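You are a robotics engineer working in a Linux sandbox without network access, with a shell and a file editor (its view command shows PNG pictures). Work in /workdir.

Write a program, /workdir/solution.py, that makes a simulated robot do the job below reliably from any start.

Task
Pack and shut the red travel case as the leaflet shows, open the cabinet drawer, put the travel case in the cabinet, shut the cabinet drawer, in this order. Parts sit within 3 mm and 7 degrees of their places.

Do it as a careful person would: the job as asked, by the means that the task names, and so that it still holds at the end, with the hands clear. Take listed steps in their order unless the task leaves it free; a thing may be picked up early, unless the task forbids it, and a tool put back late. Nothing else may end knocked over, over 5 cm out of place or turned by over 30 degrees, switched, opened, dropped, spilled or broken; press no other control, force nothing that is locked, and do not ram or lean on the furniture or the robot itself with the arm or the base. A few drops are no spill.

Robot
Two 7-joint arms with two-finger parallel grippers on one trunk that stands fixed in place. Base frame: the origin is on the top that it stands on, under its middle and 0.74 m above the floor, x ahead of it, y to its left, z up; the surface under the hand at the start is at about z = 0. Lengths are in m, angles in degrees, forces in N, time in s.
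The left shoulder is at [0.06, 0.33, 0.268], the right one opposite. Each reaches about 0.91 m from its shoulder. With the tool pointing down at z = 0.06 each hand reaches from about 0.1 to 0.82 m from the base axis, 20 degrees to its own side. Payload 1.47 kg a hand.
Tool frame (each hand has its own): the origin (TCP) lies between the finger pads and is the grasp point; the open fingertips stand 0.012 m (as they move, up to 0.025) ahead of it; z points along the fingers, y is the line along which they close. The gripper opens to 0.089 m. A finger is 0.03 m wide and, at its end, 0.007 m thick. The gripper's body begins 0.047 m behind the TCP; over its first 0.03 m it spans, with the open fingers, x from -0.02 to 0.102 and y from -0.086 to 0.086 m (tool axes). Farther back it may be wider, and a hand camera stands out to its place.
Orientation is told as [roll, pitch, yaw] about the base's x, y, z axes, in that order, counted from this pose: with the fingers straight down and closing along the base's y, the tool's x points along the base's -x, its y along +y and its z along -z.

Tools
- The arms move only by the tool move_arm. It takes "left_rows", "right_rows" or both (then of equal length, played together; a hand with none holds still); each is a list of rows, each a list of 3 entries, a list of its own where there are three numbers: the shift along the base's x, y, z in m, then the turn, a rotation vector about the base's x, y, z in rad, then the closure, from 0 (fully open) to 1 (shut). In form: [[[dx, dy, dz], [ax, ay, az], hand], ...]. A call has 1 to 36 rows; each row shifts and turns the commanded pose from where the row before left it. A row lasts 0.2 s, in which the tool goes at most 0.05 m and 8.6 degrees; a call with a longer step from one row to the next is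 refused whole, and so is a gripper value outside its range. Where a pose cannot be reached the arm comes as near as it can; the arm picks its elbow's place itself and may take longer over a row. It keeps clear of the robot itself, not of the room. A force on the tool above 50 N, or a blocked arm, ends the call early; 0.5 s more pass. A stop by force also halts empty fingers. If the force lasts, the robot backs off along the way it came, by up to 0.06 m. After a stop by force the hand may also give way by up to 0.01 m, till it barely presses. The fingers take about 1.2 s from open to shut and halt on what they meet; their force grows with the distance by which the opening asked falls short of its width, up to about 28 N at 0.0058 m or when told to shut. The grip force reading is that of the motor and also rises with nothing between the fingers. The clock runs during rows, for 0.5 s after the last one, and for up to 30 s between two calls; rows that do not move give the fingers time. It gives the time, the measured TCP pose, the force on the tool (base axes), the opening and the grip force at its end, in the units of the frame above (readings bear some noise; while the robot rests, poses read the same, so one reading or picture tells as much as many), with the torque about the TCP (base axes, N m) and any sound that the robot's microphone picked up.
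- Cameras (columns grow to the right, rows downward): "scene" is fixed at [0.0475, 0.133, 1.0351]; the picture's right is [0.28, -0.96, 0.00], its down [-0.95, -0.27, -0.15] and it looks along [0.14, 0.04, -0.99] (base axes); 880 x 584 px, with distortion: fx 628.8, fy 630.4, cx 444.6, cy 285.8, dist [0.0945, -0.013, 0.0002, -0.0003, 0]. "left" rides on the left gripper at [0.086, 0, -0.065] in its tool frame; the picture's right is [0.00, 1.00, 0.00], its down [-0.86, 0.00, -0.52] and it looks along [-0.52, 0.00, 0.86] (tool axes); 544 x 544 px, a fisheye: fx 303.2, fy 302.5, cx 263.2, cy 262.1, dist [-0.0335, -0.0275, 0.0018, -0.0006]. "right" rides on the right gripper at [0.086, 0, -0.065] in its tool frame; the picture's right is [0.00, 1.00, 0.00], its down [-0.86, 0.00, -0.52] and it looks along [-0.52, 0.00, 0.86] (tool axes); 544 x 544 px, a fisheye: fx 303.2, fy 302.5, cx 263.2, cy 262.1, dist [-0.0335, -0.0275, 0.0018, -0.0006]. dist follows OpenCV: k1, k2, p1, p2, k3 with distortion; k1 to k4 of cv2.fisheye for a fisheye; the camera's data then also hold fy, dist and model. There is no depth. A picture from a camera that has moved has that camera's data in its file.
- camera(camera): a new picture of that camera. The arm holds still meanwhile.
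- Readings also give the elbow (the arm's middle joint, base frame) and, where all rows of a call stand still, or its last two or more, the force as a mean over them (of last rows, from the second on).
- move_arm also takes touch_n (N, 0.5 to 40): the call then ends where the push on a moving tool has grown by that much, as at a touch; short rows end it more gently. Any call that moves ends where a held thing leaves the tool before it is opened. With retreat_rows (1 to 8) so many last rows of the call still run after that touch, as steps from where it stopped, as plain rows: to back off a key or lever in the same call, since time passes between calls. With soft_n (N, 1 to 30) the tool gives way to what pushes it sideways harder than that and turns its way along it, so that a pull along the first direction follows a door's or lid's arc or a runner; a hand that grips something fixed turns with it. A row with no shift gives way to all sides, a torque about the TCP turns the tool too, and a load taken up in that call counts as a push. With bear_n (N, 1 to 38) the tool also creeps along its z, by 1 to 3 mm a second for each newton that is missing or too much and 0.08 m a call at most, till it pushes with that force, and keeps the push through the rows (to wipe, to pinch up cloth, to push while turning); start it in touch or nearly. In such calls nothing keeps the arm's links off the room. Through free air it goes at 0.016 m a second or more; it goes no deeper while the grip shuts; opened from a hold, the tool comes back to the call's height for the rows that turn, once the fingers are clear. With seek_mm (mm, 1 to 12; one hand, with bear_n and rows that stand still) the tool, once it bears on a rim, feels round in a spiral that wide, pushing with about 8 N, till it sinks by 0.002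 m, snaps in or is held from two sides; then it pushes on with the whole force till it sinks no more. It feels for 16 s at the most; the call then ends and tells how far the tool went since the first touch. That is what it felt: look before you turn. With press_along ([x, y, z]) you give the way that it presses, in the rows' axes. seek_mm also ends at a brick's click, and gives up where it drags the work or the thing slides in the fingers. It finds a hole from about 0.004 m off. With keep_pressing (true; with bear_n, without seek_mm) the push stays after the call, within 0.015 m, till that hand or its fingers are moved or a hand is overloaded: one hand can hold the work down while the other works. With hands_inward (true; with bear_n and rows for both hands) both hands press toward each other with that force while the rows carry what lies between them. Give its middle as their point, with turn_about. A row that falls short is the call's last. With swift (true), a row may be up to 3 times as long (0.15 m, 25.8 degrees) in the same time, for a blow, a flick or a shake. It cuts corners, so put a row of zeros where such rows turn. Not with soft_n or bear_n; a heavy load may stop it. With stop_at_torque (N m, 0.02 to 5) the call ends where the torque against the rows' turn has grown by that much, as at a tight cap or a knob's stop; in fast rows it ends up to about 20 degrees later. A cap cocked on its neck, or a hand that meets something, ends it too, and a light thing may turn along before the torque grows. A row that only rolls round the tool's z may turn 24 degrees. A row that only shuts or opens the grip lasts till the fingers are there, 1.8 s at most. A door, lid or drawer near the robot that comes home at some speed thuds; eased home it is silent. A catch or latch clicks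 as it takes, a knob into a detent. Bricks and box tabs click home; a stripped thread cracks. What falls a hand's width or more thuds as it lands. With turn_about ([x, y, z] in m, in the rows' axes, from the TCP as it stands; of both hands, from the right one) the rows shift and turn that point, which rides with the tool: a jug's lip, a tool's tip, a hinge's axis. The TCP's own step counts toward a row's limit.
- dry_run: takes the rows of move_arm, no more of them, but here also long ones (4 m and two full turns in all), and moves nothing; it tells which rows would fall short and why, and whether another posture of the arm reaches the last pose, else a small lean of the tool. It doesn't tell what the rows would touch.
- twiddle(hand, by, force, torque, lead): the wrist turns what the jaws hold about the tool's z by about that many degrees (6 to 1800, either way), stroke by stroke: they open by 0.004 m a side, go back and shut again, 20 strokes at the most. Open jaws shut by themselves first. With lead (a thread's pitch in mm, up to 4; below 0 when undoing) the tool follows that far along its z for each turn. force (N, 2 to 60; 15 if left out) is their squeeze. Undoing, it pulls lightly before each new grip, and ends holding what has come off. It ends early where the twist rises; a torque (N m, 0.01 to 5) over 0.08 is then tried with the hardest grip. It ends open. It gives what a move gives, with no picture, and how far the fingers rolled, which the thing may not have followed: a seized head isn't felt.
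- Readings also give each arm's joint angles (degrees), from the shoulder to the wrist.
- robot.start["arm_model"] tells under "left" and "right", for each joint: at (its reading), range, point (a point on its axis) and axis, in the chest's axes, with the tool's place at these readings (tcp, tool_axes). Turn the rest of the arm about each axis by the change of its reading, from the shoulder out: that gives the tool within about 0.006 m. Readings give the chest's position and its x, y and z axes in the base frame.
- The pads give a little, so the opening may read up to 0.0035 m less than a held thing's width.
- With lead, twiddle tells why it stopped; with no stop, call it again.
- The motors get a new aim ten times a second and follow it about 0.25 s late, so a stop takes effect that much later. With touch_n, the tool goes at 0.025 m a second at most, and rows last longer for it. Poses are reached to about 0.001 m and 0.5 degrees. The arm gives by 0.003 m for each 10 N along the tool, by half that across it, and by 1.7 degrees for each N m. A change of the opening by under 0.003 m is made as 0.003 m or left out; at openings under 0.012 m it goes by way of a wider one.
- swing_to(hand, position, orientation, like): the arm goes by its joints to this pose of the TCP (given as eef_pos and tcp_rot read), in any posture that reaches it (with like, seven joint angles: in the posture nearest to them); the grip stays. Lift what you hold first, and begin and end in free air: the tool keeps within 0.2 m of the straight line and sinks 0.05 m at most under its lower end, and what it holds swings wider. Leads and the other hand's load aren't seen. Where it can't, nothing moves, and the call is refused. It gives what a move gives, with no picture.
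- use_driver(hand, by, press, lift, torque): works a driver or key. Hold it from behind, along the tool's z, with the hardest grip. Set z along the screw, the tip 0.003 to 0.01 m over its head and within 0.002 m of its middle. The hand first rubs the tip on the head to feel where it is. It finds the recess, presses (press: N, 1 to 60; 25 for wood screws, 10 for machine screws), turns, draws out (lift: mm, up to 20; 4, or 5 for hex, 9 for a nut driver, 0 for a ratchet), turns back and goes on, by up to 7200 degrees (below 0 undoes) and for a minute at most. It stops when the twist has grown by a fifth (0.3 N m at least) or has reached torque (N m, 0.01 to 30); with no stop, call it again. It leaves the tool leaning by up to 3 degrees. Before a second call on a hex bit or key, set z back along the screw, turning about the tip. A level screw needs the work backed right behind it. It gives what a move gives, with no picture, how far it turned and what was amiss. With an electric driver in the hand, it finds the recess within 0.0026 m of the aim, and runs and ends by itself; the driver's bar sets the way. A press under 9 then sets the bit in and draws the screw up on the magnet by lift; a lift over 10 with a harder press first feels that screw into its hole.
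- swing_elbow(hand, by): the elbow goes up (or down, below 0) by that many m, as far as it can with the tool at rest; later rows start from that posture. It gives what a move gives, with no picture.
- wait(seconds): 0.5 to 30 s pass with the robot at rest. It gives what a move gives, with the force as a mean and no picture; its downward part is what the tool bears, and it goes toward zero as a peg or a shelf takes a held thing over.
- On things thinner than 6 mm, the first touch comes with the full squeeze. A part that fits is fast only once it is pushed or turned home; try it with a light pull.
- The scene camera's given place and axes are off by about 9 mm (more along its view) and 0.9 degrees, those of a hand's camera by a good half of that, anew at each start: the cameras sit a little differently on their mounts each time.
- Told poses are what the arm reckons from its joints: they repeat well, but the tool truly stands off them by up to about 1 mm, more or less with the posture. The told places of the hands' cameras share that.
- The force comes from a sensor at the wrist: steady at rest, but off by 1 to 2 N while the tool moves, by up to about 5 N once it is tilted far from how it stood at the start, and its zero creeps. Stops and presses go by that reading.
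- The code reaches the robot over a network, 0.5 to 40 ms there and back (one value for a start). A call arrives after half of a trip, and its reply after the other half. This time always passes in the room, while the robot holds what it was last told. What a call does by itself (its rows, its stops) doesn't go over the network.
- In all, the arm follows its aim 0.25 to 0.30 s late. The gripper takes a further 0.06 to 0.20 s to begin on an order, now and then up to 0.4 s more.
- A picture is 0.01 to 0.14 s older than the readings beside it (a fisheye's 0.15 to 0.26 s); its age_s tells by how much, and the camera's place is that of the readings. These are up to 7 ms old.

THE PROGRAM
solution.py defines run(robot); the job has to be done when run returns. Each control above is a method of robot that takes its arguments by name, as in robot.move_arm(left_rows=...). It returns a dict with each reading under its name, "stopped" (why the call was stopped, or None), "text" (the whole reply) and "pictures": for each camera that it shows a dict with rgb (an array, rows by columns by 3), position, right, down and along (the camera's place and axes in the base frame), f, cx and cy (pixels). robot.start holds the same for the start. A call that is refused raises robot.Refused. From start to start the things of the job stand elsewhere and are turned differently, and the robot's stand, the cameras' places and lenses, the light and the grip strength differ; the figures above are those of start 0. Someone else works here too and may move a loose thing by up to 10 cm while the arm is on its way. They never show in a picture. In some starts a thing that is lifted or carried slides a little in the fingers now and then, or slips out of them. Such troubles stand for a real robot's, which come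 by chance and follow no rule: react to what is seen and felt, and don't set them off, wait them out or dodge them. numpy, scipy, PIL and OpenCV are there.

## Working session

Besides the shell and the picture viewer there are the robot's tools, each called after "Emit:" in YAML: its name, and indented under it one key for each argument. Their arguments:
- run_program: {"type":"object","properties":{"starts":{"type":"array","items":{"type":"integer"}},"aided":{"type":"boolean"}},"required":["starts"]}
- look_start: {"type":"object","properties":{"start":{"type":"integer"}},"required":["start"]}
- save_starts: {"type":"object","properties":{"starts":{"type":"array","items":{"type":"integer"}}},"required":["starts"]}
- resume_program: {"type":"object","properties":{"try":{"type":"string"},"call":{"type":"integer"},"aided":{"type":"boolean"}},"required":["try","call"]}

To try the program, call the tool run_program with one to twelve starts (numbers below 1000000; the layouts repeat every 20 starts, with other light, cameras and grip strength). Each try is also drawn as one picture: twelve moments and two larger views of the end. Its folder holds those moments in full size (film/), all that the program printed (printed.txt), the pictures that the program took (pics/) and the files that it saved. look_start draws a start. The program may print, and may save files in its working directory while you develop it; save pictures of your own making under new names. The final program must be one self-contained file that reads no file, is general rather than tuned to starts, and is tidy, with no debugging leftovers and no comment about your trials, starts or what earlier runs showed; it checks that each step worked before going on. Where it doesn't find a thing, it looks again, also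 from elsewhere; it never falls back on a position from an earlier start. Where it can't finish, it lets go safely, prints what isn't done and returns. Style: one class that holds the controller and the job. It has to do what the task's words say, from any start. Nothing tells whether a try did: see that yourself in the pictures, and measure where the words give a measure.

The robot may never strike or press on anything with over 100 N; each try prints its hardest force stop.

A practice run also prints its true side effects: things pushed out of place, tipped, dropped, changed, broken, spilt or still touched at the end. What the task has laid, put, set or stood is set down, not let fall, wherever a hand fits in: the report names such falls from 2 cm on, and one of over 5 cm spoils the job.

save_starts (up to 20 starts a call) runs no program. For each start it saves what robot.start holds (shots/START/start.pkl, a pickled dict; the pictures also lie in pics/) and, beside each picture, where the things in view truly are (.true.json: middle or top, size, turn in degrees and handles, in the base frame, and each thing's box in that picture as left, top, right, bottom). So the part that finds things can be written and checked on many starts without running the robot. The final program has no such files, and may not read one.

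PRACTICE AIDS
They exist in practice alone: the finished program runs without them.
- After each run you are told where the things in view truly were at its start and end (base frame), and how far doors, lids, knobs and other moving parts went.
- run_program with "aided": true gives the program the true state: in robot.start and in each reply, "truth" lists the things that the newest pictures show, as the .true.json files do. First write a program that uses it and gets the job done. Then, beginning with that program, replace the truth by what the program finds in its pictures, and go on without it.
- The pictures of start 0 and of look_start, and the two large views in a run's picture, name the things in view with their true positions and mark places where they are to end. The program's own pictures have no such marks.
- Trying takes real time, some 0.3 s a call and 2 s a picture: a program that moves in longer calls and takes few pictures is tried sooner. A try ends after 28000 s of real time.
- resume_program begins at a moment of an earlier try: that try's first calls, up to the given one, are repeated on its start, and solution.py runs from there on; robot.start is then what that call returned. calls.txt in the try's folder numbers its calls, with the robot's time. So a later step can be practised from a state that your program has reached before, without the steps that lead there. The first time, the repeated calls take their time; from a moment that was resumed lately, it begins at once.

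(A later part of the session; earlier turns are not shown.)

```bash
cd /workdir && cat dev/a_head.py dev/b_geo.py
```

```text
"""Pack the manicure set, shut its travel case and put the case away in the cabinet drawer.

Lengths are in mm and angles in degrees. A place is (x, y, yaw) on the table. A pose is
(x, y, z, yaw, pitch, roll) of a TCP: with all angles zero the fingers point down and the hand's
camera is on the side of the robot; a positive pitch raises the camera.
"""
from collections import namedtuple
from contextlib import contextmanager, suppress
from functools import partial
from itertools import product

import cv2
import numpy as np
from scipy.ndimage import gaussian_filter1d, map_coordinates
from scipy.optimize import least_squares
from scipy.spatial.transform import Rotation

Setback = RuntimeError

# ---------------------------------------------------------------------------------- the robot

SHOULDER = {'left': np.array([60., 330, 268]), 'right': np.array([60., -330, 268])}
OTHER = {'left': 'right', 'right': 'left'}
SIDE = {'left': 1, 'right': -1}
PARK = {'left': np.array([245., 680, 210, -118, 0, 0]), 'right': np.array([210., -610, 300, 118, 0, 0])}
LOOKOUTS = [('right', 300, -170), ('left', 300, 250), ('right', 330, -400), ('left', 330, 470),
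            ('right', 240, -60), ('left', 240, 100)]
COLUMNS = [(60, 330, 62), (60, -330, 62), (10, 0, 55)]  # x, y, radius
HAND_BALLS = np.array([[0, 0, 8, 17], [0, 42, -66, 30], [0, -42, -66, 30], [50, 0, -62, 24], [86, 0, -65, 21],
                       [0, 0, -120, 42], [0, 0, -180, 46], [0, 0, -247, 50]], float)  # x, y, z, radius
CAMERA = np.array([86., 0, -65])
SIGHT = np.array([-.309, 0, .951])  # the line of sight through the picture's free part
FULL_GAP = 88.8
FINGER = 7.  # thickness at the tip
PINCH = 20.5  # how far ahead of the TCP a tool is taken over from the other hand

# --------------------------------------------------------------------------------- the things

# The case's frame lies on the middle of its hinge, with y toward the lid. As the leaflet shows,
# each tool ends centred under the loop of its lane with its tip toward -x, the lid's tools first.
LOOP_X, LOOP_MOUTH = -22., -16.5
LID_FLOOR, BASE_FLOOR, RIM, HINGE, SHUT_HEIGHT = 6.7, 5., 13.4, 13.7, 27.5
HALF = 29.  # from the hinge to the middle of the shut case
RAIL_TOP = 18.
DRAWER_TRAVEL, DRAWER_FLOOR = 135., 23.5
BODY_PITCHES = (0, 12, 25)  # of a grip across the shut case

# lane: y in the case; berth: y on the rest; profile: (x, half width) from the tip to the rear;
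# grip and heel: x and height at which the fingertips hold and push the tool; feed: depth in the
# loop, first and last pitch and skew with which it is laid, so that the fingers clear the walls.
Tool = namedtuple('Tool', 'name lane floor berth length width height profile grip heel feed')
TOOLS = [
    Tool('cuticle pusher', 45.3, LID_FLOOR, -48, 80, 6, 4,
         [(-39.5, 1.2), (-34.5, 2.7), (-22.5, 1.2), (-16.5, 3), (24.5, 3), (27.5, 1.2), (34.5, 2), (40.5, .3)],
         (30, -.8), (24, 1.3), (19, -7, -2, -4.5)),
    Tool('ear pick', 28.8, LID_FLOOR, 48, 74, 5, 4,
         [(-37, .8), (-32, 2), (-29, .9), (-15, .9), (-9, 2.5), (36, 2.5), (37, 1.5)],
         (37.5, -1.8), (37, .5), (21, -7, -2.5, 0)),
    Tool('nail file', 12.3, LID_FLOOR, -16, 80, 9, 4,
         [(-40, .3), (-32, 3), (-25, 4), (-10, 4.4), (35, 4.6), (40, 2)],
         (41, -1), (39.5, .5), (20, -7.5, -2.5, 5)),
    Tool('fingernail clipper', -12.3, BASE_FLOOR, -80, 52, 10, 7,
         [(-26, 1.5), (-20, 3.2), (-10, 4.6), (0, 5), (26, 5)],
         (30, 2.7), (26, .8), (5, -10, -10, 0)),
    Tool('toenail clipper', -45.3, BASE_FLOOR, 16, 62, 12, 7,
         [(-31, 2), (-23, 4), (-12, 5.5), (0, 6), (31, 6)],
         (35, 2.7), (31, .8), (5, -8, -8, 0)),
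    Tool('tweezers', -28.8, BASE_FLOOR, 80, 78, 8, 5,
         [(-38, 1.8), (-29, 3.3), (-19, 4.1), (16, 4.1), (40, 1.3)],
         (22, -.6), (39, .5), (14, -6, -2, 0)),
]

# Boxes for keeping clear of things: half length along x, lowest y, highest y, top.
SOLIDS = {'case': [(70, -57, 57, 15)], 'shut case': [(70, -29, 29, 28)], 'rest': [(40, -100, 100, 25)],
          'cabinet': [(129, -94, 94, 92)], 'drawer': [(108, -89, 60, 63), (121, -89, -72, 77), (11, -118, -89, 55)]}


def rectangle(x0, x1, y0, y1):
    return np.array([[x0, y0], [x1, y0], [x1, y1], [x0, y1]], float)


def outline(corners, low, high, facing=1):
    """Stations (x, y, normal x, normal y, low z, high z) on the sides of a polygon."""
    stations = []
    for a, b in zip(corners, np.roll(corners, -1, 0)):
        length = np.linalg.norm(b - a)
        x, y = (b - a) / length
        stations += [[*(a + s * np.array([x, y])), facing * y, -facing * x, low, high]
                     for s in np.linspace(9, length - 9, 20 if length > 100 else 12)]
    return np.array(stations)


def leaflet_strip(up, columns, half, weight):
    """A level strip of the leaflet's leaning face, that far up from its lower edge."""
    y = .47 * up - 96.5
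    return Layer('pink', .88 * up, [rectangle(x - half, x + half, y - 5, y + 5) for x in columns], weight, 0)


# How things look from above: the cell of the finest search and layers of colour. A layer with a
# rim also asks that its colour ends at its polygons.
Layer = namedtuple('Layer', 'colour height polygons weight rim')
HALVES = [rectangle(-67.4, 67.4, 3.15, 54.2), rectangle(-67.4, 67.4, -54.2, -3.15)]
CABINET_TOP = rectangle(-126, 126, -91.5, 91.5)
PATTERNS = {
    'case': (1, [Layer('red', 11, HALVES, 1, 10), Layer('black', 10, [rectangle(-27, -17, -52, 52)], .3, 0)]),
    'shut case': (1, [Layer('red', 22, [rectangle(-69, 69, -27.5, 27.5)], 1, 10)]),
    'rest': (1, [Layer('brown', 6, [rectangle(-40, 40, -100, 100)], 1, 10),
                 Layer('blue', 22, [rectangle(-36, 36, 77, 83)], .3, 0)]),
    **dict.fromkeys(('cabinet', 'shut cabinet'), (2, [Layer('orange', 92, [CABINET_TOP], 1, 25)])),
    'drawer': (.5, [Layer('warm', 73, [rectangle(-110, 110, 0, 6)], 1, 0),
                    Layer('warm', 73, [rectangle(-110, 110, -6, 0)], -1, 0)]),
    'knob': (.5, [Layer('golden', 44, [rectangle(-11, 11, -6, 6)], 1, 4)]),
    'leaflet': (2, [leaflet_strip(up, (-133, 0, 133), 45, .25) for up in (48, 95, 172, 205)]
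                + [leaflet_strip(up, (0,), 200, -.3) for up in (8, 137)]
                + [leaflet_strip(up, (-200, -67, 67, 200), 8, -.3) for up in (72, 190)]),
}
PATTERNS.update({tool.name: (.4, [Layer('blue' if tool.name == 'tweezers' else 'light', .7 * tool.height, [
    np.array(tool.profile + [(x, -y) for x, y in tool.profile[::-1]], float)], 1, 2)]) for tool in TOOLS})

SPREADS = {'cabinet': 80, 'leaflet': 60}  # how far these may be turned from facing the robot

# Sharp edges for exact fits: the colour that ends at them, and their stations. A drawer that is
# nearly shut would pass for the cabinet's front edge, so the back edge serves then.
EDGES = {'case': ('green', np.vstack([outline(half, 11.7, RIM, -1) for half in HALVES])),
         'cabinet': ('orange', np.array([s for s in outline(CABINET_TOP, 86, 92) if s[1] < 30])),
         'shut cabinet': ('orange', np.array([s for s in outline(CABINET_TOP + [0, -1], 86, 92) if s[1] > -90]))}


# ----------------------------------------------------------------------------------- geometry

def at(place, x=0., y=0., z=0., yaw=0., pitch=0., roll=0.):
    """Poses given in the frame of a place, in the base frame. All arguments broadcast."""
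    place = np.asarray(place, float)
    cos, sin = np.cos(np.radians(place[..., 2])), np.sin(np.radians(place[..., 2]))
    return np.stack(np.broadcast_arrays(place[..., 0] + cos * x - sin * y, place[..., 1] + sin * x + cos * y,
                                        z, place[..., 2] + yaw, pitch, roll), -1)


def shifted(place, x=0., y=0., yaw=0.):
    return at(place, x, y, 0., yaw)[..., [0, 1, 3]]


def local(place, points):
    """x and y of points in the frame of a place."""
    cos, sin = np.cos(np.radians(place[..., 2])), np.sin(np.radians(place[..., 2]))
    x, y = points[..., 0] - place[..., 0], points[..., 1] - place[..., 1]
    return cos * x + sin * y, cos * y - sin * x


def axes(pose):
    turn = Rotation.from_euler('ZYX', pose[..., 3:].reshape(-1, 3), degrees=True)
    return (turn.as_matrix() * [-1, 1, -1]).reshape(pose.shape[:-1] + (3, 3))


def by(pose, point):
    """The pose that brings this point of the tool frame to where `pose` has the TCP."""
    return np.concatenate([pose[..., :3] - axes(pose) @ np.asarray(point, float), pose[..., 3:]], -1)


def raised(pose, height):
    return pose + np.multiply.outer(height, [0, 0, 1, 0, 0, 0])


def wrap(angle):
    return (angle + 180) % 360 - 180


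def remoteness(places, place):
    """How far places are from one, a degree counting as much as a millimetre."""
    return np.linalg.norm(places[..., :2] - place[:2], axis=-1) + abs(wrap(places[..., 2] - place[2]))


def ramp(value, zero, one):
    return np.clip((value - zero) / (one - zero), 0, 1)


def dot(a, b):
    return (a * b).sum(-1)


def unit(vector):
    return vector / (np.linalg.norm(vector, axis=-1, keepdims=True) + 1e-9)


def grid(*values):
    """All combinations of the values, one array for each argument."""
    return np.array(list(product(*values)), float).T


def fingertip(gap):
    """How far the fingertips stand ahead of the TCP."""
    return 25.2 - (gap - 18) ** 2 / 390


def footprint(name, place):
    """Points on the table around a thing."""
    half, y0, y1, _ = SOLIDS[name][0]
    x, y = grid(np.linspace(-half, half, 4), np.linspace(y0, y1, 4))
    return at(np.asarray(place)[..., None, :], x, y)[..., :3]


def distance(points, name, place):
    """From points to a thing; below zero inside it."""
    x, y = local(place, points)
    z = points[..., 2] + 0 * x
    if name == 'leaflet':
        return np.max([abs(x) - 210, z - 265, .47 * z - .88 * (y + 97)], 0)
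    sides = np.array([[abs(x) - half, np.maximum(y0 - y, y - y1), z - top] for half, y0, y1, top in SOLIDS[name]])
    return (np.linalg.norm(np.maximum(sides, 0), axis=1) + np.minimum(sides.max(1), 0)).min(0)


def clearance(points, things, columns=COLUMNS):
    """From points to the nearest of these things and the robot's columns."""
    shoulder = 15 * ramp(points[..., 2], 110, 150)
    return np.min([np.hypot(points[..., 0] - x, points[..., 1] - y) - radius - shoulder for x, y, radius in columns]
                  + [distance(points, name, place) for name, place in things.items()], 0)


def relief(case, rest):
    """What a dropped tool can come to lie on, as boxes (place, x0, x1, y0, y1, low, high)."""
    return ([(case, -70, 70, -57, 0, 0, BASE_FLOOR), (case, -70, 70, 0, 57, 0, LID_FLOOR)]
            + [(case, x - 2, x + 2, -56, 56, 0, RIM) for x in (-68.5, 68.5)]
            + [(case, -69, 69, y - half, y + half, 0, RIM) for y, half in ((-55.5, 2), (0, 3), (55.5, 2))]
            + [(rest, -40, 40, -100, 100, 0, 6)] + [(rest, x - 3, x + 3, -100, 100, 0, RAIL_TOP) for x in (-17.5, 17.5)])


def ground(points, boxes):
    """The height of what lies under points."""
    heights = []
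    for place, x0, x1, y0, y1, _, high in boxes:
        x, y = local(place, points)
        heights.append(high * ((x0 < x) & (x < x1) & (y0 < y) & (y < y1)))
    return np.max(heights, 0)


def settled(places, length, boxes):
    """The height of the middle and the rise per mm of rods (x, y, yaw, point of balance) that lie on boxes."""
    x, balance = np.linspace(2, length / 2, 11), places[:, 3:]
    before, behind = (ground(at(places[:, None], np.clip(balance + side * x, -length / 2, length / 2)), boxes)
                      for side in (-1, 1))
    rise = (behind[:, None] - before[..., None]) / (x + x[:, None])
    height = (before[..., None] + rise * x[:, None]).reshape(len(places), -1)
    rise = rise.reshape(height.shape)[np.arange(len(places)), height.argmax(1)]
    return height.max(1) - rise * balance[:, 0], rise


def hand_balls(pose, load=()):
    """Centres and radii of balls that cover a hand and the points that it holds (tool frame)."""
    balls = np.array([*HAND_BALLS, *([*point, 0] for point in load)])
    return pose[..., None, :3] + np.einsum('...ij,kj->...ki', axes(pose), balls[:, :3]), balls[:, 3]


def hand_clearance(pose, things, load=(), columns=()):
    """From a hand to the nearest thing or column."""
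    centres, radii = hand_balls(pose, load)
    return (clearance(centres, things, columns) - radii).min(-1)


def hands_apart(poses, other):
    (centres, radii), (others, _) = hand_balls(poses), hand_balls(other)
    return (np.linalg.norm(centres[..., None, :] - others, axis=-1) - radii[:, None] - radii).min((-1, -2))


def posture(hand, pose):
    """With the elbow up: the wrist from the shoulder, the wrist's bend, and the last joint's angle."""
    frame = axes(pose)
    ahead = frame[..., 2]
    flange = pose[..., :3] - 246.7 * ahead - SHOULDER[hand]
    forearm = flange * [1, 1, 0]
    for _ in range(5):
        outward = unit(forearm - dot(forearm, ahead)[..., None] * ahead)
        wrist = flange - 76 * outward
        span = np.linalg.norm(wrist, axis=-1, keepdims=True)
        rise = np.arcsin(unit(wrist)[..., 2:]) + np.arccos(np.clip((span ** 2 - 34786) / (595.4 * span), -1, 1))
        elbow = 297.7 * (np.cos(rise) * unit(wrist * [1, 1, 0]) + np.sin(rise) * [0, 0, 1])
        forearm = unit(wrist - elbow) - [0, 0, .2]
    bend = np.arccos(np.clip(dot(unit(forearm), ahead), -1, 1))
    twist = np.arctan2(-dot(outward, frame[..., 1]), dot(outward, frame[..., 0]))
    return wrist, np.degrees(bend), np.degrees(twist)


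def room(hand, pose, things, load=()):
    """The least margin of a pose to the arm's limits, to the rest of the robot and to things."""
    wrist, bend, twist = posture(hand, pose)
    span = np.linalg.norm(wrist, axis=-1)
    columns = COLUMNS + [(*SHOULDER[OTHER[hand]][:2], 77)]
    return np.min([span - 140, 635 - span, 2 * (bend - 10), 2 * (165 - bend), 2 * (172 - abs(twist)),
                   hand_clearance(pose, things, load, columns),
                   clearance(wrist + SHOULDER[hand], things, columns) - 52], 0)


def bearing(hand, points):
    return np.degrees(np.arctan2(points[..., 1] - SHOULDER[hand][1], points[..., 0] - SHOULDER[hand][0]))


def winding(hand, pose):
    """A pose's angles with the yaw told from the shoulder, on the branch that the last joint takes."""
    twist = posture(hand, pose)[2]
    return np.r_[twist + wrap(bearing(hand, pose) - pose[3] - 180 - twist), pose[4:]]


def routes(hand, start, goal):
    """Ways that rise from one pose, go level and sink to another, with their costs: dearer if they
    go higher or lower than the higher end, are bowed, or turn first or last instead of on the way."""
    first, last = winding(hand, start), winding(hand, goal)
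    way = goal[:2] - start[:2]
    steps = np.linspace(0, 1, int(max(np.linalg.norm(way) / 40, abs(last - first).max() / 7.5)) + 2)[:, None]
    timings = [(steps, steps, 0), (np.vstack([0 * steps, steps]), np.vstack([steps, 1 + 0 * steps]), 2),
               (np.vstack([steps, 1 + 0 * steps]), np.vstack([0 * steps, steps]), 2)]
    low, high = sorted((start[2], goal[2]))
    heights = np.r_[high + np.array([0, 15, 35, 70, 120, 190, 270]), np.arange(low, high - 30, 50)]
    for height, bow, (gone, turned, cost) in product(heights, (0, 100, -100), timings):
        points = start[:2] + gone * way + bow * np.sin(np.pi * gone) * unit(way[::-1] * [-1, 1])
        angles = first + turned * (last - first)
        angles[:, 0] = bearing(hand, points) - angles[:, 0] - 180
        up, down = (raised(end, np.arange(45, height - end[2], 45)) for end in (start, goal))
        yield (np.vstack([up, np.c_[points, np.full(len(points), height), angles], down[::-1]]),
               cost + abs(height - high) / 40 + abs(bow) / 30)
```

```bash
cd /workdir && cat dev/c_vis.py dev/d_plan.py
```

```text
# ------------------------------------------------------------------------------------- vision

def colours(rgb):
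    """How much each pixel has of the colours of the things, balanced on the grey table."""
    image = cv2.GaussianBlur(rgb.astype(np.float32), (0, 0), .7) + 1
    darkest, brightest = image.min(2), image.max(2)
    grey = (darkest > .62 * brightest) & (darkest > 60)
    red, green, blue = np.moveaxis(image / (np.median(image[grey], 0) if grey.any() else 150), 2, 0)
    warm, yellow = np.log(red / green), np.log(green / blue)
    brass = ramp(yellow, .6, .9) * ramp(warm, .55, .4)
    return {'green': green,
            'warm': ramp(warm, .1, .25),
            'red': ramp(warm, .3, .6) * ramp(yellow, .35, .15),
            'pink': ramp(warm, .08, .3) * ramp(yellow, .35, .15),
            'orange': ramp(warm, .3, .55) * ramp(yellow, .12, .35),
            'brass': brass,
            'golden': ramp(yellow - warm, .15, .4),
            'brown': ramp(warm + yellow, 0, .1) * ramp(warm, .6, .45) * ramp(green, .65, .5),
            'blue': ramp(yellow, -.15, -.35),
            'black': ramp(warm, .6, .3) * ramp(green, .55, .4),
            'lit': ramp(np.maximum(green, blue), .15, .3),
            'light': np.maximum(ramp(np.maximum(green, blue), .3, .55), brass)}


def make_view(picture, pose, gap, mount):
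    """A hand's picture with its colours and the part of it that the gripper leaves free."""
    frame = Rotation.from_matrix([picture['right'], picture['down'], picture['along']]).as_matrix()
    view = {**picture, **colours(picture['rgb']), 'origin': 1000 * np.array(picture['position']),
            'frame': frame, 'mount': mount}
    rows, columns = np.indices(picture['rgb'].shape[:2])
    view['seen'] = np.float32((np.hypot(columns - picture['cx'], rows - picture['cy']) < 295) & (rows < 440))
    tip, inner = fingertip(gap) + 3, gap / 2 - 2
    section = [(inner, tip), (inner + 13, tip), (inner + 22, tip - 35), (85, -47), (inner, -47)]
    for side in (1, -1):
        view['seen'] *= 1 - covered(view, pose[:3] + [[x, side * y, z] for x in (-17, 17) for y, z in section] @ axes(pose).T)
    return view


def covered(view, corners):
    """The pixels that a body with these corners covers."""
    return cv2.fillConvexPoly(0 * view['seen'], cv2.convexHull(np.int32(project(view, corners))), 1)


def masked(view, keep):
    return {**view, 'seen': view['seen'] * keep}


def on_red(view):
    """A view in which whatever is neither the case's lining nor dark counts as a tool's colour."""
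    return {**view, **dict.fromkeys(('light', 'blue'), view['lit'] * (1 - view['red']))}


def project(view, points):
    """Fisheye pixels of points; the view's mount corrects the camera's told place and axes."""
    turn = Rotation.from_rotvec(np.radians(view['mount'][3:])).as_matrix()
    x, y, z = np.moveaxis(((points - view['origin']) @ view['frame'].T - view['mount'][:3]) @ turn, -1, 0)
    radius = np.hypot(x, y) + 1e-9
    angle = np.minimum(np.arctan2(radius, z), 1.3)
    scale = angle * np.polyval([*view['dist'][::-1], 1], angle ** 2) / radius
    return np.stack([view['f'] * x * scale + view['cx'], view['fy'] * y * scale + view['cy']], -1)


def top_view(views, colour, points):
    """The mean colour at a grid of points, and which of them any view shows."""
    total = count = 0
    for view in views:
        pixels = project(view, points).astype(np.float32)
        seen = cv2.remap(view['seen'], pixels, None, cv2.INTER_LINEAR)
        total = total + seen * cv2.remap(view[colour].astype(np.float32), pixels, None, cv2.INTER_LINEAR)
        count = count + seen
    return total / np.maximum(count, 1), np.minimum(count, 1)


def stencils(polygons, rim, cell, radius):
    """Weights over the inside of polygons and over a rim round them."""
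    inside = np.zeros((8 * radius + 4,) * 2, np.uint8)
    cv2.fillPoly(inside, [np.int32(np.round(16 * (4 * (p / cell + radius) + 1.5))) for p in polygons], 1, shift=4)
    near = cv2.distanceTransform(1 - inside, cv2.DIST_L2, 5) <= 4 * rim / cell
    masks = [cv2.resize(np.float32(mask), None, fx=.25, fy=.25, interpolation=cv2.INTER_AREA)
             for mask in (inside, near & (inside == 0))]
    return [mask / max(mask.sum(), 1) for mask in masks]


def search(views, layers, centre, reach, yaws, cell, base):
    """The place on a grid round a centre at which the layers of a pattern fit best, and its score."""
    radius = int(max(np.linalg.norm(np.vstack(layer.polygons), axis=1).max() + layer.rim
                     for layer in layers) / cell) + 2
    far_x, far_y = np.broadcast_to(np.int32(np.divide(reach, cell)), 2)
    y, x = cell * np.mgrid[-far_y - radius:far_y + radius + 1, -far_x - radius:far_x + radius + 1]
    parts = []
    for colour, height, polygons, weight, rim in layers:
        image, seen = top_view(views, colour, at(centre, x, y, base + height)[..., :3])
        if colour == 'light':  # a light tool can't be told from the bare table behind it
            telling = 1 - cv2.morphologyEx(image, cv2.MORPH_OPEN, np.ones((int(8 / cell) * 2 + 1,) * 2))
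            image, seen = image * telling, seen * telling
        inside, around = stencils(polygons, rim, cell, radius)
        parts += [(2 * image - seen, weight * inside), (image, -weight * around)] if rim else [(image, weight * inside)]
    scores = []
    for yaw in yaws:
        turn = cv2.getRotationMatrix2D((radius, radius), -float(yaw), 1)
        scores.append(sum(cv2.matchTemplate(image, cv2.warpAffine(weights, turn, weights.shape), cv2.TM_CCORR)
                          for image, weights in parts))
    k, row, column = np.unravel_index(np.argmax(scores), np.shape(scores))
    return shifted(centre, cell * (column - far_x), cell * (row - far_y), yaws[k]), scores[k][row, column]


def match(views, name, centre, reach, spread, base=0.):
    """Where a thing is within a reach and a spread of yaw from a place, and how well it fits (up to 1)."""
    cell, layers = PATTERNS[name]
    place, _ = search(views, layers, centre, reach, np.arange(-spread, spread + 1, 5), 4 * cell, base)
    for _ in range(2):
        rough = place
        place, score = search(views, layers, rough, 6 * cell, np.arange(-5, 5.1, .5) if spread else [0], cell, base)
        if abs(np.array(local(rough, place))).max() < 5.5 * cell:
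            break
    return place, score


def silhouette(view, stations, place):
    """Pixels and pixel normals of a thing's outline as the camera sees it."""
    x, y, nx, ny, low, high = stations.T
    foot, top, along, outside = project(view, np.array([
        at(place, x, y, low), at(place, x, y, high), at(place, x - ny, y + nx, high),
        at(place, x + nx, y + ny, high)])[..., :3])
    normals = unit((along - top)[:, ::-1] * [-1, 1])
    normals *= np.sign(dot(outside - top, normals))[:, None]
    return np.where((dot(foot - top, normals) > 0)[:, None], foot, top), normals


def trace(view, name, place, span):
    """The edges that a view shows within a span of pixels from a thing's outline."""
    colour, stations = EDGES[name]
    pixels, normals = silhouette(view, stations, place)
    offsets = np.arange(-span, span + .1, .25)
    lines = (pixels[:, None] + offsets[:, None] * normals[:, None]).T[::-1]
    fall = -4 * gaussian_filter1d(map_coordinates(view[colour], lines, order=1), 2, axis=0, order=1)
    best = fall.argmax(0)
    clear = (map_coordinates(view['seen'], lines, order=1).min(0) > .9) & (fall.max(0) > .05)
    clear &= (best > 0) & (best < len(offsets) - 1)
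    return stations[clear], (pixels + offsets[best, None] * normals)[clear], normals[clear]


def solve(views, traces, place, mount, freedom, scale):
    """The place and, as far as it is free, the camera's mount that fit traced edges; and the misfit."""
    def misfits(values):
        trial = mount + freedom * values[3:] * [5, 5, 5, .5, .5, .5]
        return np.concatenate([dot(silhouette({**view, 'mount': trial}, stations, place + values[:3])[0] - marks,
                                   normals) for view, (stations, marks, normals) in zip(views, traces)]
                              + [values * np.r_[.01, .01, .01, np.full(6, .3)]])

    result = least_squares(misfits, np.zeros(9), loss='cauchy', f_scale=scale, max_nfev=10 * len(views))
    return (place + result.x[:3], mount + freedom * result.x[3:] * [5, 5, 5, .5, .5, .5],
            np.median(abs(result.fun)))


def fit(view, name, place, freedom=0):
    """Refine a place on a thing's edges. Gives it with the traced edges, or None if they don't fit."""
    mount = view['mount']
    for span in (12, 6, 3, 2):
        edges = trace({**view, 'mount': mount}, name, place, span)
        if len(edges[0]) < 20:
            return None
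        place, mount, misfit = solve([view], [edges], place, mount, freedom, max(.5, span / 5))
    return (place, edges) if misfit < .8 else None


def portrait(view, tool, places):
    """The shades on a tool that lies on the rest, and how far its blue reaches if it is blue."""
    x, y = grid(np.arange(-tool.length / 2 - 2, tool.length / 2 + 6, .5), np.linspace(-.6, .6, 5))
    points = at(places[..., None, :], x, y * np.interp(x, *np.array(tool.profile).T), RAIL_TOP + 2)
    pixels = project(view, points[..., :3]).T[::-1]
    green, blue = (map_coordinates(view[colour], pixels, order=1).T for colour in ('green', 'blue'))
    return np.stack([np.log(green) * (abs(x) < tool.length / 2 - 3), blue], -1)


def unlikeness(view, tool, place, first):
    """How much a tool differs from its first portrait, at the best small shift from a place."""
    places = shifted(place, *grid(np.arange(-3, 3.1, .25), np.arange(-.8, .9, .2), np.arange(-1, 1.1, .5)))
    return np.sqrt(((portrait(view, tool, places) - first) ** 2).sum(-1).mean(-1)).min()


def hidden(view, place, x0, x1, y0, y1, low, high):
    """The pixels that a box covers."""
    corners, mask = rectangle(x0, x1, y0, y1), 0 * view['seen']
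    x, y = np.linspace(corners, np.roll(corners, -1, 0), 12).T.reshape(2, -1)
    for z in np.linspace(low, high, 4):
        cv2.fillPoly(mask, [np.int32(project(view, at(place, x, y, z)[:, :3]).round())], 1)
    return mask


def oddities(view, case, rest, known):
    """A view in which 'light' is whatever belongs neither to the table, the case or the rest, nor
    to the known boxes. On the bare table, steel shows only by its edges."""
    board, inner = (hidden(view, rest, -x, x, -60 - x, 60 + x, 0, 6) for x in (43, 37))
    shell = hidden(view, case, -72, 72, -60, 60, 0, RIM)
    lining = sum(hidden(view, case, -65, 65, 5.5 * side, 52 * side, RIM, RIM) for side in (1, -1))
    free = view['seen'] * (1 - np.max([hidden(view, *box) for box in known], 0))
    table = free * (1 - board) * (1 - shell)
    image = np.log(view['rgb'] + 8.)
    detail = abs(cv2.GaussianBlur(image, (0, 0), 1.2) - cv2.GaussianBlur(image, (0, 0), 2.5)).max(2)
    grain = np.median(detail[table > 0])
    edges = np.float32(cv2.erode(table, np.ones((5, 5))) * ramp(detail, 2 * grain + .002, 3 * grain + .01))
    disc = partial(cv2.getStructuringElement, cv2.MORPH_ELLIPSE)
    light = table * cv2.erode(cv2.dilate(edges, disc((15, 15))), disc((21, 21)))
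    light += inner * np.maximum(view['brass'], view['light'] * (1 - view['brown'])) + lining * (1 - view['red'])
    return {**view, 'seen': free * np.minimum(table + inner + lining, 1), 'light': light}


def find_stray(views, tool, centre, reach, boxes, things):
    """The best fit of a tool to the oddities round a place, as (x, y, yaw, z, rise), and its score."""
    across, heights = np.arange(-reach - 45, reach + 46), np.arange(2, 33, 2)
    points = np.stack(np.meshgrid(centre[0] + across, centre[1] + across, heights, indexing='ij'), -1)
    evidence = 0
    for view in views:
        odd, seen = top_view([view], 'light', points.reshape(len(across), -1, 3))
        evidence += (odd - .3 * seen).reshape(points.shape[:3]) / len(views)
    evidence[clearance(points[..., 0, :], things) < 30] = -1
    x = np.linspace(-.47, .47, 16) * tool.length
    half, ends = np.interp(x, *np.array(tool.profile).T), tool.length / 2 + np.array([4, 8])
    inside = np.r_[x, x], np.r_[half, -half] / 2
    outside = np.r_[x, x, ends, ends, -ends, -ends], np.r_[half + 3, -half - 3, np.zeros(8)]

    def evidence_at(lies, x, y):
        samples = at(lies[:, None], x / np.hypot(1, lies[:, 4:]), y, lies[:, 3:4] + x * lies[:, 4:] + tool.height / 2)
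        return map_coordinates(evidence, ((samples[..., :3] - points[0, 0, 0]) / [1, 1, 2]).T, order=1, mode='nearest')

    chance = np.random.default_rng(0)
    odds = np.maximum(evidence.ravel(), 1e-3) ** 2
    places = np.c_[chance.choice(points.reshape(-1, 3), 20000, p=odds / odds.sum())[:, :2],
                   chance.uniform([centre[2] - 90, -10], [centre[2] + 90, 10], (20000, 2))]
    for spread in np.geomspace(4, .4, 7):
        lies = np.c_[places[:, :3], *settled(places, tool.length, boxes)]
        scores = evidence_at(lies, *inside).mean(0) - evidence_at(lies, *outside).clip(0).mean(0)
        best = places[np.argsort(-scores)[:100]]
        places = np.vstack([best, best.repeat(30, 0) + chance.normal(0, spread, (3000, 4))])
        places[:, 3] = np.clip(places[:, 3], -10, 10)
    return lies[scores.argmax()], scores.max()


# ----------------------------------------------------------------- where the hands have to go

def sighting(point, span, yaw, pitch):
    """Poses from which the camera sees a point at that distance."""
    return by(at([*point[:2], 0], 0, 0, point[2], yaw, pitch), CAMERA + span * SIGHT)


def hinge_grip(case, x, flip):
    return at(case, x, 0, 34, flip)


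def rest_grip(rest, end, flip):
    """Across the ends of the rails."""
    return at(rest, 0, 103 * end, 32, 90 + flip)


def withdrawal(pose, way):
    """From a grip back along the fingers, then up."""
    back = by(pose, [0, 0, way])
    return [back, raised(back, 35)]


def stray_grips(tool, lie, boxes):
    """Grips across a tool that lies anywhere, as (pose, x on the tool, gap, how far above the tool's
    underside the fingertips have to stay for what lies beside it)."""
    for x, gap, lean in product(np.linspace(-.3, .4, 8) * tool.length, tool.width + np.array([14, 7]), (0, 15, -15)):
        along, across = grid(np.linspace(-16, 16, 17), np.linspace(-1, 1, 17) * (gap / 2 + FINGER + 1))
        slope, under = -np.tan(np.radians(lean)), lie[3] + x * lie[4]
        z = max((ground(at(lie, x + along, across), boxes) - along * slope).max(), under - 3)
        for flip, pitch in ((0, lean), (180, -lean)):
            yield by(at(lie, x, 0, z, flip, pitch), [0, 0, fingertip(gap)]), x, gap, z - under - 8 * abs(lie[4] - slope)


def spindle(hold, point):
    """For the other hand to take a held tool end on at a point of the holding hand's frame: a pose
    in front of the tool, the grip, and the grip after a quarter turn about the tool's length."""
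    end_on = by(hold, np.negative(point)) - [0, 0, 0, 0, 90, 0]
    turn = Rotation.from_euler('ZYX', end_on[3:], degrees=True) * Rotation.from_euler('z', -90, degrees=True)
    poses = end_on, end_on, np.r_[end_on[:3], turn.as_euler('ZYX', degrees=True)]
    return np.array([by(pose, [0, 0, fingertip(0) + way]) for pose, way in zip(poses, (70, 0, 0))])


def holder(case, x, z):
    """With the fingertips over the case's front end, leaning away from it."""
    return by(at(case, x, 0, z, 0, -25), [0, 0, fingertip(58)])


def lid_grip(case, lifted, side):
    """With a corner of the fingertips on the lid's end wall, when the lid is lifted by that angle."""
    cos, sin = np.cos(np.radians(lifted)), np.sin(np.radians(lifted))
    pitch = side * (46 + 8 * side - lifted)
    return by(at(case, 68.7, 36 * cos + 5.2 * sin, HINGE + 36 * sin - 5.2 * cos, 90 * side, pitch),
              [-15 * side, 0, 25.2])


def lid_arcs(case, step):
    """For either way round of the hand: a nearly upright pose over the lid, a leaning one, the grips
    that raise the lid, and two poses that leave it."""
    arcs = [[lid_grip(case, lifted, side) for lifted in range(0, 103, step)] for side in (1, -1)]
    return np.array([[raised(grips[0], 80) * [1, 1, 1, 1, .3, 1], raised(grips[0], 40), *grips,
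                      *withdrawal(grips[-1], 18)] for grips in arcs])


def astride(case, ajar, flip):
    """The pose and gap with a finger on either side of the edge of a lid that is ajar by that angle."""
    cos, sin = np.cos(np.radians(ajar)), np.sin(np.radians(ajar))
    gap = (10 * cos + HINGE) / sin + 4
    return at(case, 35, gap / 2 - 57 * cos - 1, HINGE + 57 * sin - 10 + fingertip(gap), flip), gap


def body_grip(shut, base, flip, pitch):
    """Across the shut case, down over the walls of its lower half."""
    return by(at(shut, 0, 0, base + 8.5, flip, pitch), [0, 0, fingertip(56)])


def drawer_grips():
    """Grips in the drawer's frame, as (pose, gap before, width, least opening of the drawer)."""
    knob = [(by(at([0, 0, 0], 0, -118, 44, 90 * side, -side * lean, roll), [0, 0, 12]), 45, 22, 0)
            for side, lean, roll in product((1, -1), (10, 25), (0, 20, -20, 35, -35))]
    panel = [(by(at([0, 0, 0], x, -83.5, 64, flip, pitch), [0, 0, 25]), 30, 12, 50)
             for x, flip, pitch in product((0, 70, -70), (0, 180), (0, 25))]
    return knob + panel


def packing_room(case, things):
    """The least margin of both hands' work at the open case."""
    work = [('left', holder(case, -72, 13)), ('right', at(case, 41, 0, 75))]
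    work += [('right', at(case, x, y, 32, yaw)) for y in (-40, 40) for x, yaw in ((45, 0), (55, -90), (12, -90))]
    return np.min([room(hand, pose, things) for hand, pose in work]
                  + [clearance(footprint('case', case), things).min(-1)], 0)


def arc_room(hand, arcs, things):
    """The margin along a lid's arcs, in which the wrist must not get in front of the other arm."""
    wrists = posture(hand, arcs)[0] + SHOULDER[hand]
    return np.minimum(room(hand, arcs, things), (wrists[..., 0] + SIDE[hand] * wrists[..., 1]) / 2).min(1)


def lid_room(hand, case, things):
    """The margin of a hand that raises and lowers the lid."""
    lowering = [room(hand, astride(case, 30, flip)[0], things) for flip in (0, 180)]
    return np.minimum(arc_room(hand, lid_arcs(case, 17), things).max(0), np.max(lowering, 0))


def drawer_strokes(cabinet, out, goal, things):
    """Ways to slide the drawer toward a goal as (hand, poses, gap, width, how far out at the end),
    first those that get farthest and have most room."""
    stops, strokes = np.linspace(out, goal, 12), []
    for hand, (grip, gap, width, least) in product(SIDE, drawer_grips()):
        poses = at(shifted(cabinet, 0, -stops), *grip)
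        margins = np.minimum.accumulate(np.min([room(hand, poses, things), room(hand, withdrawal(poses, 45)[1], things),
                                                np.where(stops < least, -1, 30)], 0))
        most = (margins > 0).sum()
        for count in range(most, 1, -3):
            worth = count + margins[count - 1] / 20 - abs(grip[5]) / 100
            strokes.append((-worth, (hand, poses[:count], gap, width, stops[count - 1])))
    return [stroke for _, stroke in sorted(strokes, key=lambda entry: entry[0])]


def drawer_limit(cabinet):
    """How far the drawer could come out before it meets the foot of a column of the robot."""
    stops = np.arange(2 * DRAWER_TRAVEL)
    free = np.min([distance(np.array([x, y, 0]), 'drawer', shifted(cabinet, 0, -stops)) - radius
                   for x, y, radius in COLUMNS], 0)
    return np.cumprod(free > 16).sum()


def berth_in_drawer(cabinet, out):
    """The place for the shut case at which a hand fits between the drawer's front and the cabinet."""
    return shifted(cabinet, 0, -163 + (DRAWER_TRAVEL - out) / 2)


def body_room(hand, shut, base, things):
    """The margin of the best grip across the shut case."""
    return np.max([room(hand, body_grip(shut, base, flip, pitch), things)
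                   for flip, pitch in product((0, 180), BODY_PITCHES)], 0)


def picking_room(rest, things):
    return np.min([room('right', at(rest, 35, y, z), things) for y in (-80, 0, 80) for z in (43, 90)], 0)


def sweep(start, goal):
    """Places along a straight slide, in the last but one axis."""
    return start + np.linspace(0, 1, 7)[:, None] * (goal - start)[..., None, :]


def spots(yaws):
    return grid(range(150, 451, 20), range(-260, 261, 20), yaws).T
```

```bash
cd /workdir && sed -n 1,340p dev/e_job.py
```

```text
class Job:
    """The controller of the two arms and the steps of the job."""

    def __init__(self, robot):
        self.robot = robot
        self.readings = robot.start
        self.aim = {hand: self.pose(hand) for hand in SIDE}
        self.opening = {hand: self.gap(hand) for hand in SIDE}
        self.mount = {hand: np.zeros(6) for hand in SIDE}
        self.load = {hand: [] for hand in SIDE}  # points of what a hand holds, in its tool frame
        self.level = 0.  # the table's height as the right arm tells it
        self.things = {}  # the places of all that stands on the table
        self.homes = {}  # where things stood that had to be moved aside
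        self.laid = set()  # the tools that lie in their lanes
        self.portraits = {}  # how the tools first looked on the rest
        self.lost = []  # places at which something left a hand
        self.swung = []  # places of the case at which a hand set out to swing its lid

    # ------------------------------------------------------------------------------ controller

    def pose(self, hand):
        return np.r_[1000 * np.array(self.readings[hand + '_eef_pos']), self.readings[hand + '_tcp_rot'][::-1]]

    def gap(self, hand):
        return 1000 * self.readings[hand + '_finger_gap']

    def bulk(self, hand):
        """The outer corners of the fingertips and the points of what they hold, in the tool frame."""
        half, tip = self.opening[hand] / 2 + FINGER, fingertip(self.opening[hand])
        return [*product((15, -15), (half, -half), [tip]), *self.load[hand]]

    def rows(self, hand, poses, pace, turn_pace):
        rows, last = [], self.aim[hand]
        closure = float(np.clip(1 - self.opening[hand] / FULL_GAP, 0, 1))
        for pose in poses:
            shift, turn = pose[:3] - last[:3], Rotation.from_matrix(axes(pose) @ axes(last).T).as_rotvec()
            count = int(max(np.linalg.norm(shift) / pace, np.degrees(np.linalg.norm(turn)) / turn_pace)) + 1
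            rows += [[(shift / count / 1000).tolist(), (turn / count).tolist(), closure]] * count
            last = pose
        return rows

    def move(self, hand, poses, pace=45., touch=None):
        """Go through poses at so many mm a row. With touch, stop at that force and tell whether it came."""
        poses = np.atleast_2d(poses)
        rows = self.rows(hand, poses, pace, min(pace, 8.3))
        self.aim[hand] = poses[-1]
        for first in range(0, len(rows), 36):
            limits = {'touch_n': touch} if touch else {}
            reply = self.readings = self.robot.move_arm(**{hand + '_rows': rows[first:first + 36]}, **limits)
            if reply['stopped'] or 'short by' in reply['text']:
                self.aim[hand] = self.pose(hand)
                if touch and 'as much as was asked' in str(reply['stopped']):
                    return True
                if 'left the tool' in str(reply['stopped']):
                    self.lose(hand)
                raise Setback(f"the {hand} arm stopped: {reply['stopped'] or 'out of reach'}")
        return False

    def trim(self, hand, tolerance=.3):
        """Take out what the tool still stands off its aim."""
        goal, pose = self.aim[hand], self.pose(hand)
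        if np.linalg.norm(goal[:3] - pose[:3]) > tolerance:
            self.aim[hand] = pose
            self.move(hand, goal)

    def shove(self, hand, pose):
        """Go level to a pose against friction, making up for what the arm gives, and ease off there."""
        for _ in range(3):
            self.move(hand, self.aim[hand] + (pose - self.pose(hand)) * [1, 1, 0, 0, 0, 0], 2)
        self.move(hand, np.r_[self.pose(hand)[:2], self.aim[hand][2:]], 3)

    def fingers(self, hand, gap):
        if gap != self.opening[hand]:
            self.opening[hand] = gap
            self.move(hand, self.aim[hand])
        return self.gap(hand)

    def reaches(self, hand, poses):
        poses = poses[np.unique(np.linspace(0, len(poses) - 1, 36).round().astype(int))]
        return 'short' not in self.robot.dry_run(**{hand + '_rows': self.rows(hand, poses, np.inf, np.inf)})['text']

    def swing(self, hand, pose, joints):
        """Go to a pose by the joints, with the upper arm untwisted and the last four joints near these."""
        azimuth = bearing(hand, posture(hand, pose)[0] + SHOULDER[hand])
        self.readings = self.robot.swing_to(hand=hand, position=(pose[:3] / 1000).tolist(),
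                                            orientation=pose[:2:-1].tolist(), like=[-SIDE[hand] * azimuth, 0, 0, *joints])
        self.aim[hand] = self.pose(hand)

    def swing_up(self, hand, x, y):
        """Rise above all things, and swing to look down from there with the arm in a plain posture."""
        with suppress(Setback):
            self.move(hand, raised(self.aim[hand], max(330 - self.aim[hand][2], 0)))
        pose = np.array([x, y, 330., 180, 15, 0])
        self.swing(hand, pose, [110, 0, 80, -SIDE[hand] * bearing(hand, pose)])

    def untwist(self, hand):
        """Undo the twist that the upper arm gathers as it moves, which would narrow its reach.
        The hand strays meanwhile, so it first rises, the higher the more twist there is."""
        joints, pose = self.readings[hand + '_joint angles'], self.aim[hand]
        if abs(joints[2]) > 45 and not len(self.load[hand]):
            rise = max(60 - max(hand_clearance(pose, self.things, self.bulk(hand)), 20), min(4 * abs(joints[2]) - 130, 300) - pose[2], 0)
            with suppress(Setback, self.robot.Refused):
                self.move(hand, raised(pose, rise))
                self.swing(hand, self.aim[hand], joints[3:])

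    def route(self, hand, goal, then=()):
        """A way to a pose over the top of things, or None unless that and the poses to follow are in reach."""
        ways, other, bulk = [], self.aim[OTHER[hand]], self.bulk(hand)
        worst = max(22, 18 - room(hand, self.aim[hand], self.things, bulk))
        for way, cost in routes(hand, self.aim[hand], goal):
            apart = hands_apart(way, other) - min(hands_apart(self.aim[hand], other) - 8, 25)
            lack = np.maximum(10 - np.minimum(room(hand, way, self.things, bulk), apart), 0)
            cruise = way[way[:, 2] == way[:, 2].max()]
            if lack.max() < worst and hand_clearance(cruise, self.things, bulk).min() > 1:
                ways.append((cost + lack.max() + lack.mean(), way))
        ways = [way for _, way in sorted(ways, key=lambda entry: entry[0])[:5]]
        low = [self.kept_low(hand, way) for way in ways[:3]]
        ways = ([*way, goal] for way in (low + ways if len(self.load[hand]) else ways + low))
        return next((way for way in ways if self.reaches(hand, np.array([*way, *then]))), None)

    def kept_low(self, hand, way):
        """A way that rises only where it has to."""
        low = raised(way, np.minimum(self.aim[hand][2] - way[:, 2], 0))
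        count = np.cumprod(room(hand, low, self.things, self.bulk(hand)) > 4).sum()
        return [*low[:count], *way[count - 1:]] if count else way

    def travel(self, hand, goal, then=(), pace=45.):
        """Go to a pose if there is a route, and tell whether there was."""
        way = self.route(hand, goal, then)
        if way:
            self.move(hand, way, pace)
            self.trim(hand, 1.2)
        return bool(way)

    def approach(self, hand, plans, but=(), cost=0., pace=45.):
        """Of several plans (option, step, pose), go to the start of the best one and give its index."""
        self.untwist(hand)
        plans = np.array(plans, ndmin=3)
        turn = np.array([abs(winding(hand, plan[0]) - winding(hand, self.aim[hand])).max() for plan in plans])
        margins = np.minimum(room(hand, plans, self.obstacles(*but)).min(1),
                             hand_clearance(plans[:, 0], self.obstacles(*but), self.bulk(hand)[:4], COLUMNS))
        order = np.argsort(cost + turn / 30 - np.minimum(margins, 15))
        for index in order[margins[order] > -12][:6]:
            if self.travel(hand, plans[index, 0], plans[index, 1:], pace):
                return index
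        raise Setback(f'the {hand} arm finds no way there')

    def obstacles(self, *but):
        return {name: place for name, place in self.things.items() if name not in but}

    def park(self, hand):
        if np.linalg.norm(self.aim[hand][:3] - PARK[hand][:3]) > 20:
            self.approach(hand, PARK[hand])

    def touch_down(self, hand, pose):
        """Feel for a surface that the tool should meet at this pose; give the height at the touch."""
        if self.move(hand, raised(pose, 4), 5, touch=2) or not self.move(hand, raised(pose, -5), 1, touch=1.5):
            raise Setback('a surface is not where it seems')
        return self.pose(hand)[2]

    def grasp(self, hand, pose, gap, width, play=5.):
        """Come down on a thing with the fingers at that gap, and close them on its width."""
        self.fingers(hand, gap)
        if self.move(hand, pose, 5, touch=3) and np.linalg.norm(self.aim[hand][:3] - pose[:3]) > play:
            raise Setback('the fingers met something on the way down')
        if not max(width - 4, .8) < self.fingers(hand, 0) < width + 2.5:
            self.release(hand, gap)
            raise Setback('the grip missed')

    def release(self, hand, gap, rise=40):
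        self.load[hand] = []
        self.fingers(hand, gap)
        self.move(hand, raised(self.aim[hand], np.array([12, rise])), 12)

    def take_along(self, hand, name):
        """Count a thing to the hand that has grasped it, no longer to the table."""
        points = footprint(name, self.things[name])
        self.load[hand] = (points - self.aim[hand][:3]) @ axes(self.aim[hand])
        return self.things.pop(name)

    def lose(self, hand):
        self.load[hand] = []
        self.lost.append(by(self.aim[hand], [-30, 0, -20])[[0, 1, 3]])

    def let_go(self):
        """Draw the hands back, an empty one first, and set down what is held where it is."""
        for hand in sorted(SIDE, key=lambda hand: len(self.load[hand])):
            self.aim[hand] = self.pose(hand)
            if len(self.load[hand]):
                self.move(hand, raised(self.aim[hand], 27 - self.aim[hand][2]), 4, touch=3)
                self.lose(hand)
            if self.aim[hand][2] < 200:
                self.fingers(hand, self.opening[hand] or self.gap(hand) + 8)
                self.back_off(hand)

    def back_off(self, hand):
        """Draw a hand back along its fingers and up. If the arm can't, take the roomiest steps that it can."""
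        try:
            self.move(hand, withdrawal(self.aim[hand], 45), 12)
        except Setback:
            x, y, rise, lean = grid((0, 35, -35), (0, 35, -35), (10, 40), (1, .7))
            for _ in range(3):
                now = self.aim[hand]
                poses = at(now[[0, 1, 3]], x, y, now[2] + rise, 0, *np.outer(now[4:], lean))
                poses = poses[np.argsort(-room(hand, poses, self.things, self.bulk(hand)) - rise / 2)]
                self.move(hand, next((pose for pose in poses if self.reaches(hand, pose[None])), now), 12, touch=5)

    # --------------------------------------------------------------------------------- looking

    def picture(self, hand):
        self.readings = self.robot.wait(seconds=.6)
        picture = self.robot.camera(camera=hand)['pictures'][hand]
        return make_view(picture, self.pose(hand), self.gap(hand), self.mount[hand])

    def look(self, hand, point, span):
        """A view from straight above a point, with little turning of the hand."""
        turn, pitch = grid(range(-180, 180, 20), (18, 6, 30))
        poses = by(at([*point[:2], self.aim[hand][3]], 0, 0, point[2] + span, turn, pitch), CAMERA)
        self.approach(hand, poses[:, None], cost=abs(pitch - 18) / 4)
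        return self.picture(hand)

    def locate(self, hand, name, span=160, base=0.):
        """Look closely at a thing, following it if it has been moved. Gives the last view."""
        for far in (0, 1, 0, 1, 0):
            known = self.things[name]
            view = self.look(hand, [*known[:2], base + 10], span + 150 * far)
            place = self.recognise(view, name, known, 60 + 100 * far, base)
            if place is not None:
                self.things[name] = place
                if not far and np.linalg.norm(place[:2] - known[:2]) < 30:
                    return view
        self.survey([name])
        raise Setback(f'the {name} was not where it had been')

    def recognise(self, view, name, near, reach, base=0.):
        """The place of a thing if a view shows it within a reach of a place, else None."""
        place, score = match([view], name, near, reach, 60, base)
        if score < .3:
            return None
        if name in EDGES:
            place, _ = fit(view, name, place, not view['mount'].any()) or (None, None)
        return place

    def follow_case(self, view):
        """Update the open case's place from a view, or from a new one. Gives the view that showed it."""
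        place = self.recognise(view, 'case', self.things['case'], 25)
        if place is None:
            return self.locate('right', 'case')
        self.things['case'] = place
        return view

    def survey(self, names=('case', 'rest', 'cabinet', 'leaflet')):
        """Find things from high above, from more places as long as one of them is in doubt."""
        fresh = self.readings is self.robot.start
        views = [make_view(self.robot.start['pictures'][hand], self.aim[hand], self.gap(hand), self.mount[hand])
                 for hand in SIDE if fresh]
        found = {name: (None, .25) for name in names}
        for count, (hand, x, y) in enumerate(LOOKOUTS):
            if count > 1 or not fresh:
                self.park(OTHER[hand])
            self.swing_up(hand, x, y)
            views.append(self.picture(hand))
            for name, some in product(names, (views, views[-1:])):
                sighted = match(some, name, np.array([400., 0, -90]), (600, 350), SPREADS.get(name, 180))
                found[name] = max(found[name], sighted, key=lambda entry: entry[1])
            self.things.update({name: place for name, (place, _) in found.items() if place is not None})
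            if count > 0 and min(score for _, score in found.values()) > .42:
                break
        missing = [name for name, (place, _) in found.items() if place is None]
        if missing:
            raise Setback('not to be seen: ' + ', '.join(missing))
        self.things.setdefault('drawer', self.things['cabinet'])

    def calibrate(self, hand):
        """Find how the hand's camera truly sits, from views of the open case from all sides."""
        self.park(OTHER[hand])
        self.mount[hand][:] = 0
        self.locate(hand, 'case', 190)
        views, traces = [], []
        for twist, span, pitch, aside in ((260, 170, 18, 55), (260, 170, 18, -55), (180, 240, 18, 0),
                                          (100, 170, 18, 55), (100, 170, 18, -55), (150, 150, 0, 0)):
            point = np.r_[self.things['case'][:2], 10]
            turn, lean = grid((0, 20, -20, 45, -45), (0, 12, -12, 25, -25))
            poses = by(sighting(point, span, bearing(hand, point) - twist + turn, pitch + lean), [0, aside, 0])
            self.approach(hand, poses[:, None], cost=abs(turn) / 8 + abs(lean) / 4)
            views.append(self.picture(hand))
            found = fit(views[-1], 'case', match(views[-1:], 'case', self.things['case'], 20, 5)[0], 1)
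            if not found:
                raise Setback('the case does not show clearly')
            traces.append(found[1])
        place, mount, misfit = solve(views, traces, self.things['case'], self.mount[hand], 1, .5)
        if misfit > .45:
            raise Setback('the views of the case disagree')
        self.things['case'], self.mount[hand][:] = place, mount

    # ----------------------------------------------------------------------------- making room

    def plan_table(self):
        """Places for the case and the rest at which the hands have room, moving both little and
        not carrying the case over the tools."""
        fixed, case, rest = self.obstacles('case', 'rest'), self.things['case'], self.things['rest']
        cases = np.vstack([case, spots(range(-140, -39, 10))])
        case_worth = np.minimum(packing_room(cases, fixed), 22) - 100 * (abs(wrap(cases[:, 2] + 90)) > 51)
        case_worth += np.clip(np.max([lid_room(hand, cases, fixed) for hand in SIDE], 0), 0, 20) / 3
        case_worth -= 8 * ramp(cases[:, 1], 100, 200)
        case_worth[0] += 4
        rests = np.vstack([rest, rest + grid(range(-100, 241, 20), range(-300, 161, 20), range(-60, 61, 20)).T])
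        rests = rests[(picking_room(rests, fixed) > 0) | (np.arange(len(rests)) == 0)]
        slides = sweep(rest, rests)
        dragging = np.max([room('right', rest_grip(slides, end, flip), fixed).min(1)
                           for end, flip in product((1, -1), (0, 180))], 0)
        dragging = np.minimum(dragging, clearance(footprint('rest', slides[:, 1:]), fixed).min((1, 2)) + 5)
        dragging[0] = np.inf
        rest_worth = np.minimum(np.minimum(picking_room(rests, fixed), dragging), 22)
        rest_worth -= np.linalg.norm((rests - rest) * [1, 1, 3], axis=1) / 50
        rest_worth[0] += 8
        cases, case_worth = cases[case_worth > 0], case_worth[case_worth > 0]
        keep = np.argsort(-rest_worth)[:300]
        rests, rest_worth = rests[keep], rest_worth[keep]
        if not len(cases):
            raise Setback('there is no room to work at the case')
        apart = np.array([distance(footprint('case', cases), 'rest', place).min(-1) for place in rests])
        path = at(sweep(case, cases))
        passing = np.maximum([distance(path, 'rest', place).min(-1) for place in rests], distance(path, 'rest', rest).min(-1))
        worth = rest_worth[:, None] + case_worth + np.minimum(apart - 30, 0) + np.minimum(passing - 55, 0) / 4
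        r, c = np.unravel_index(worth.argmax(), worth.shape)
        return cases[c], rests[r]

    def arrange(self):
        """Bring the case and the rest to where the two hands can work on them."""
        self.park('left')
        self.locate('right', 'rest', 230)
        case, rest = self.plan_table()
        if np.linalg.norm(rest - self.things['rest']) > 1:
            swept = footprint('rest', sweep(self.things['rest'], rest)).reshape(-1, 3)
            if distance(swept, 'case', self.things['case']).min() < 15:
                asides = np.vstack([case, spots(case[2:])])
                free = np.min([distance(swept, 'case', asides[:, None]).min(-1) - 10,
                               room('right', hinge_grip(asides, 5, 0), self.obstacles('case')),
```

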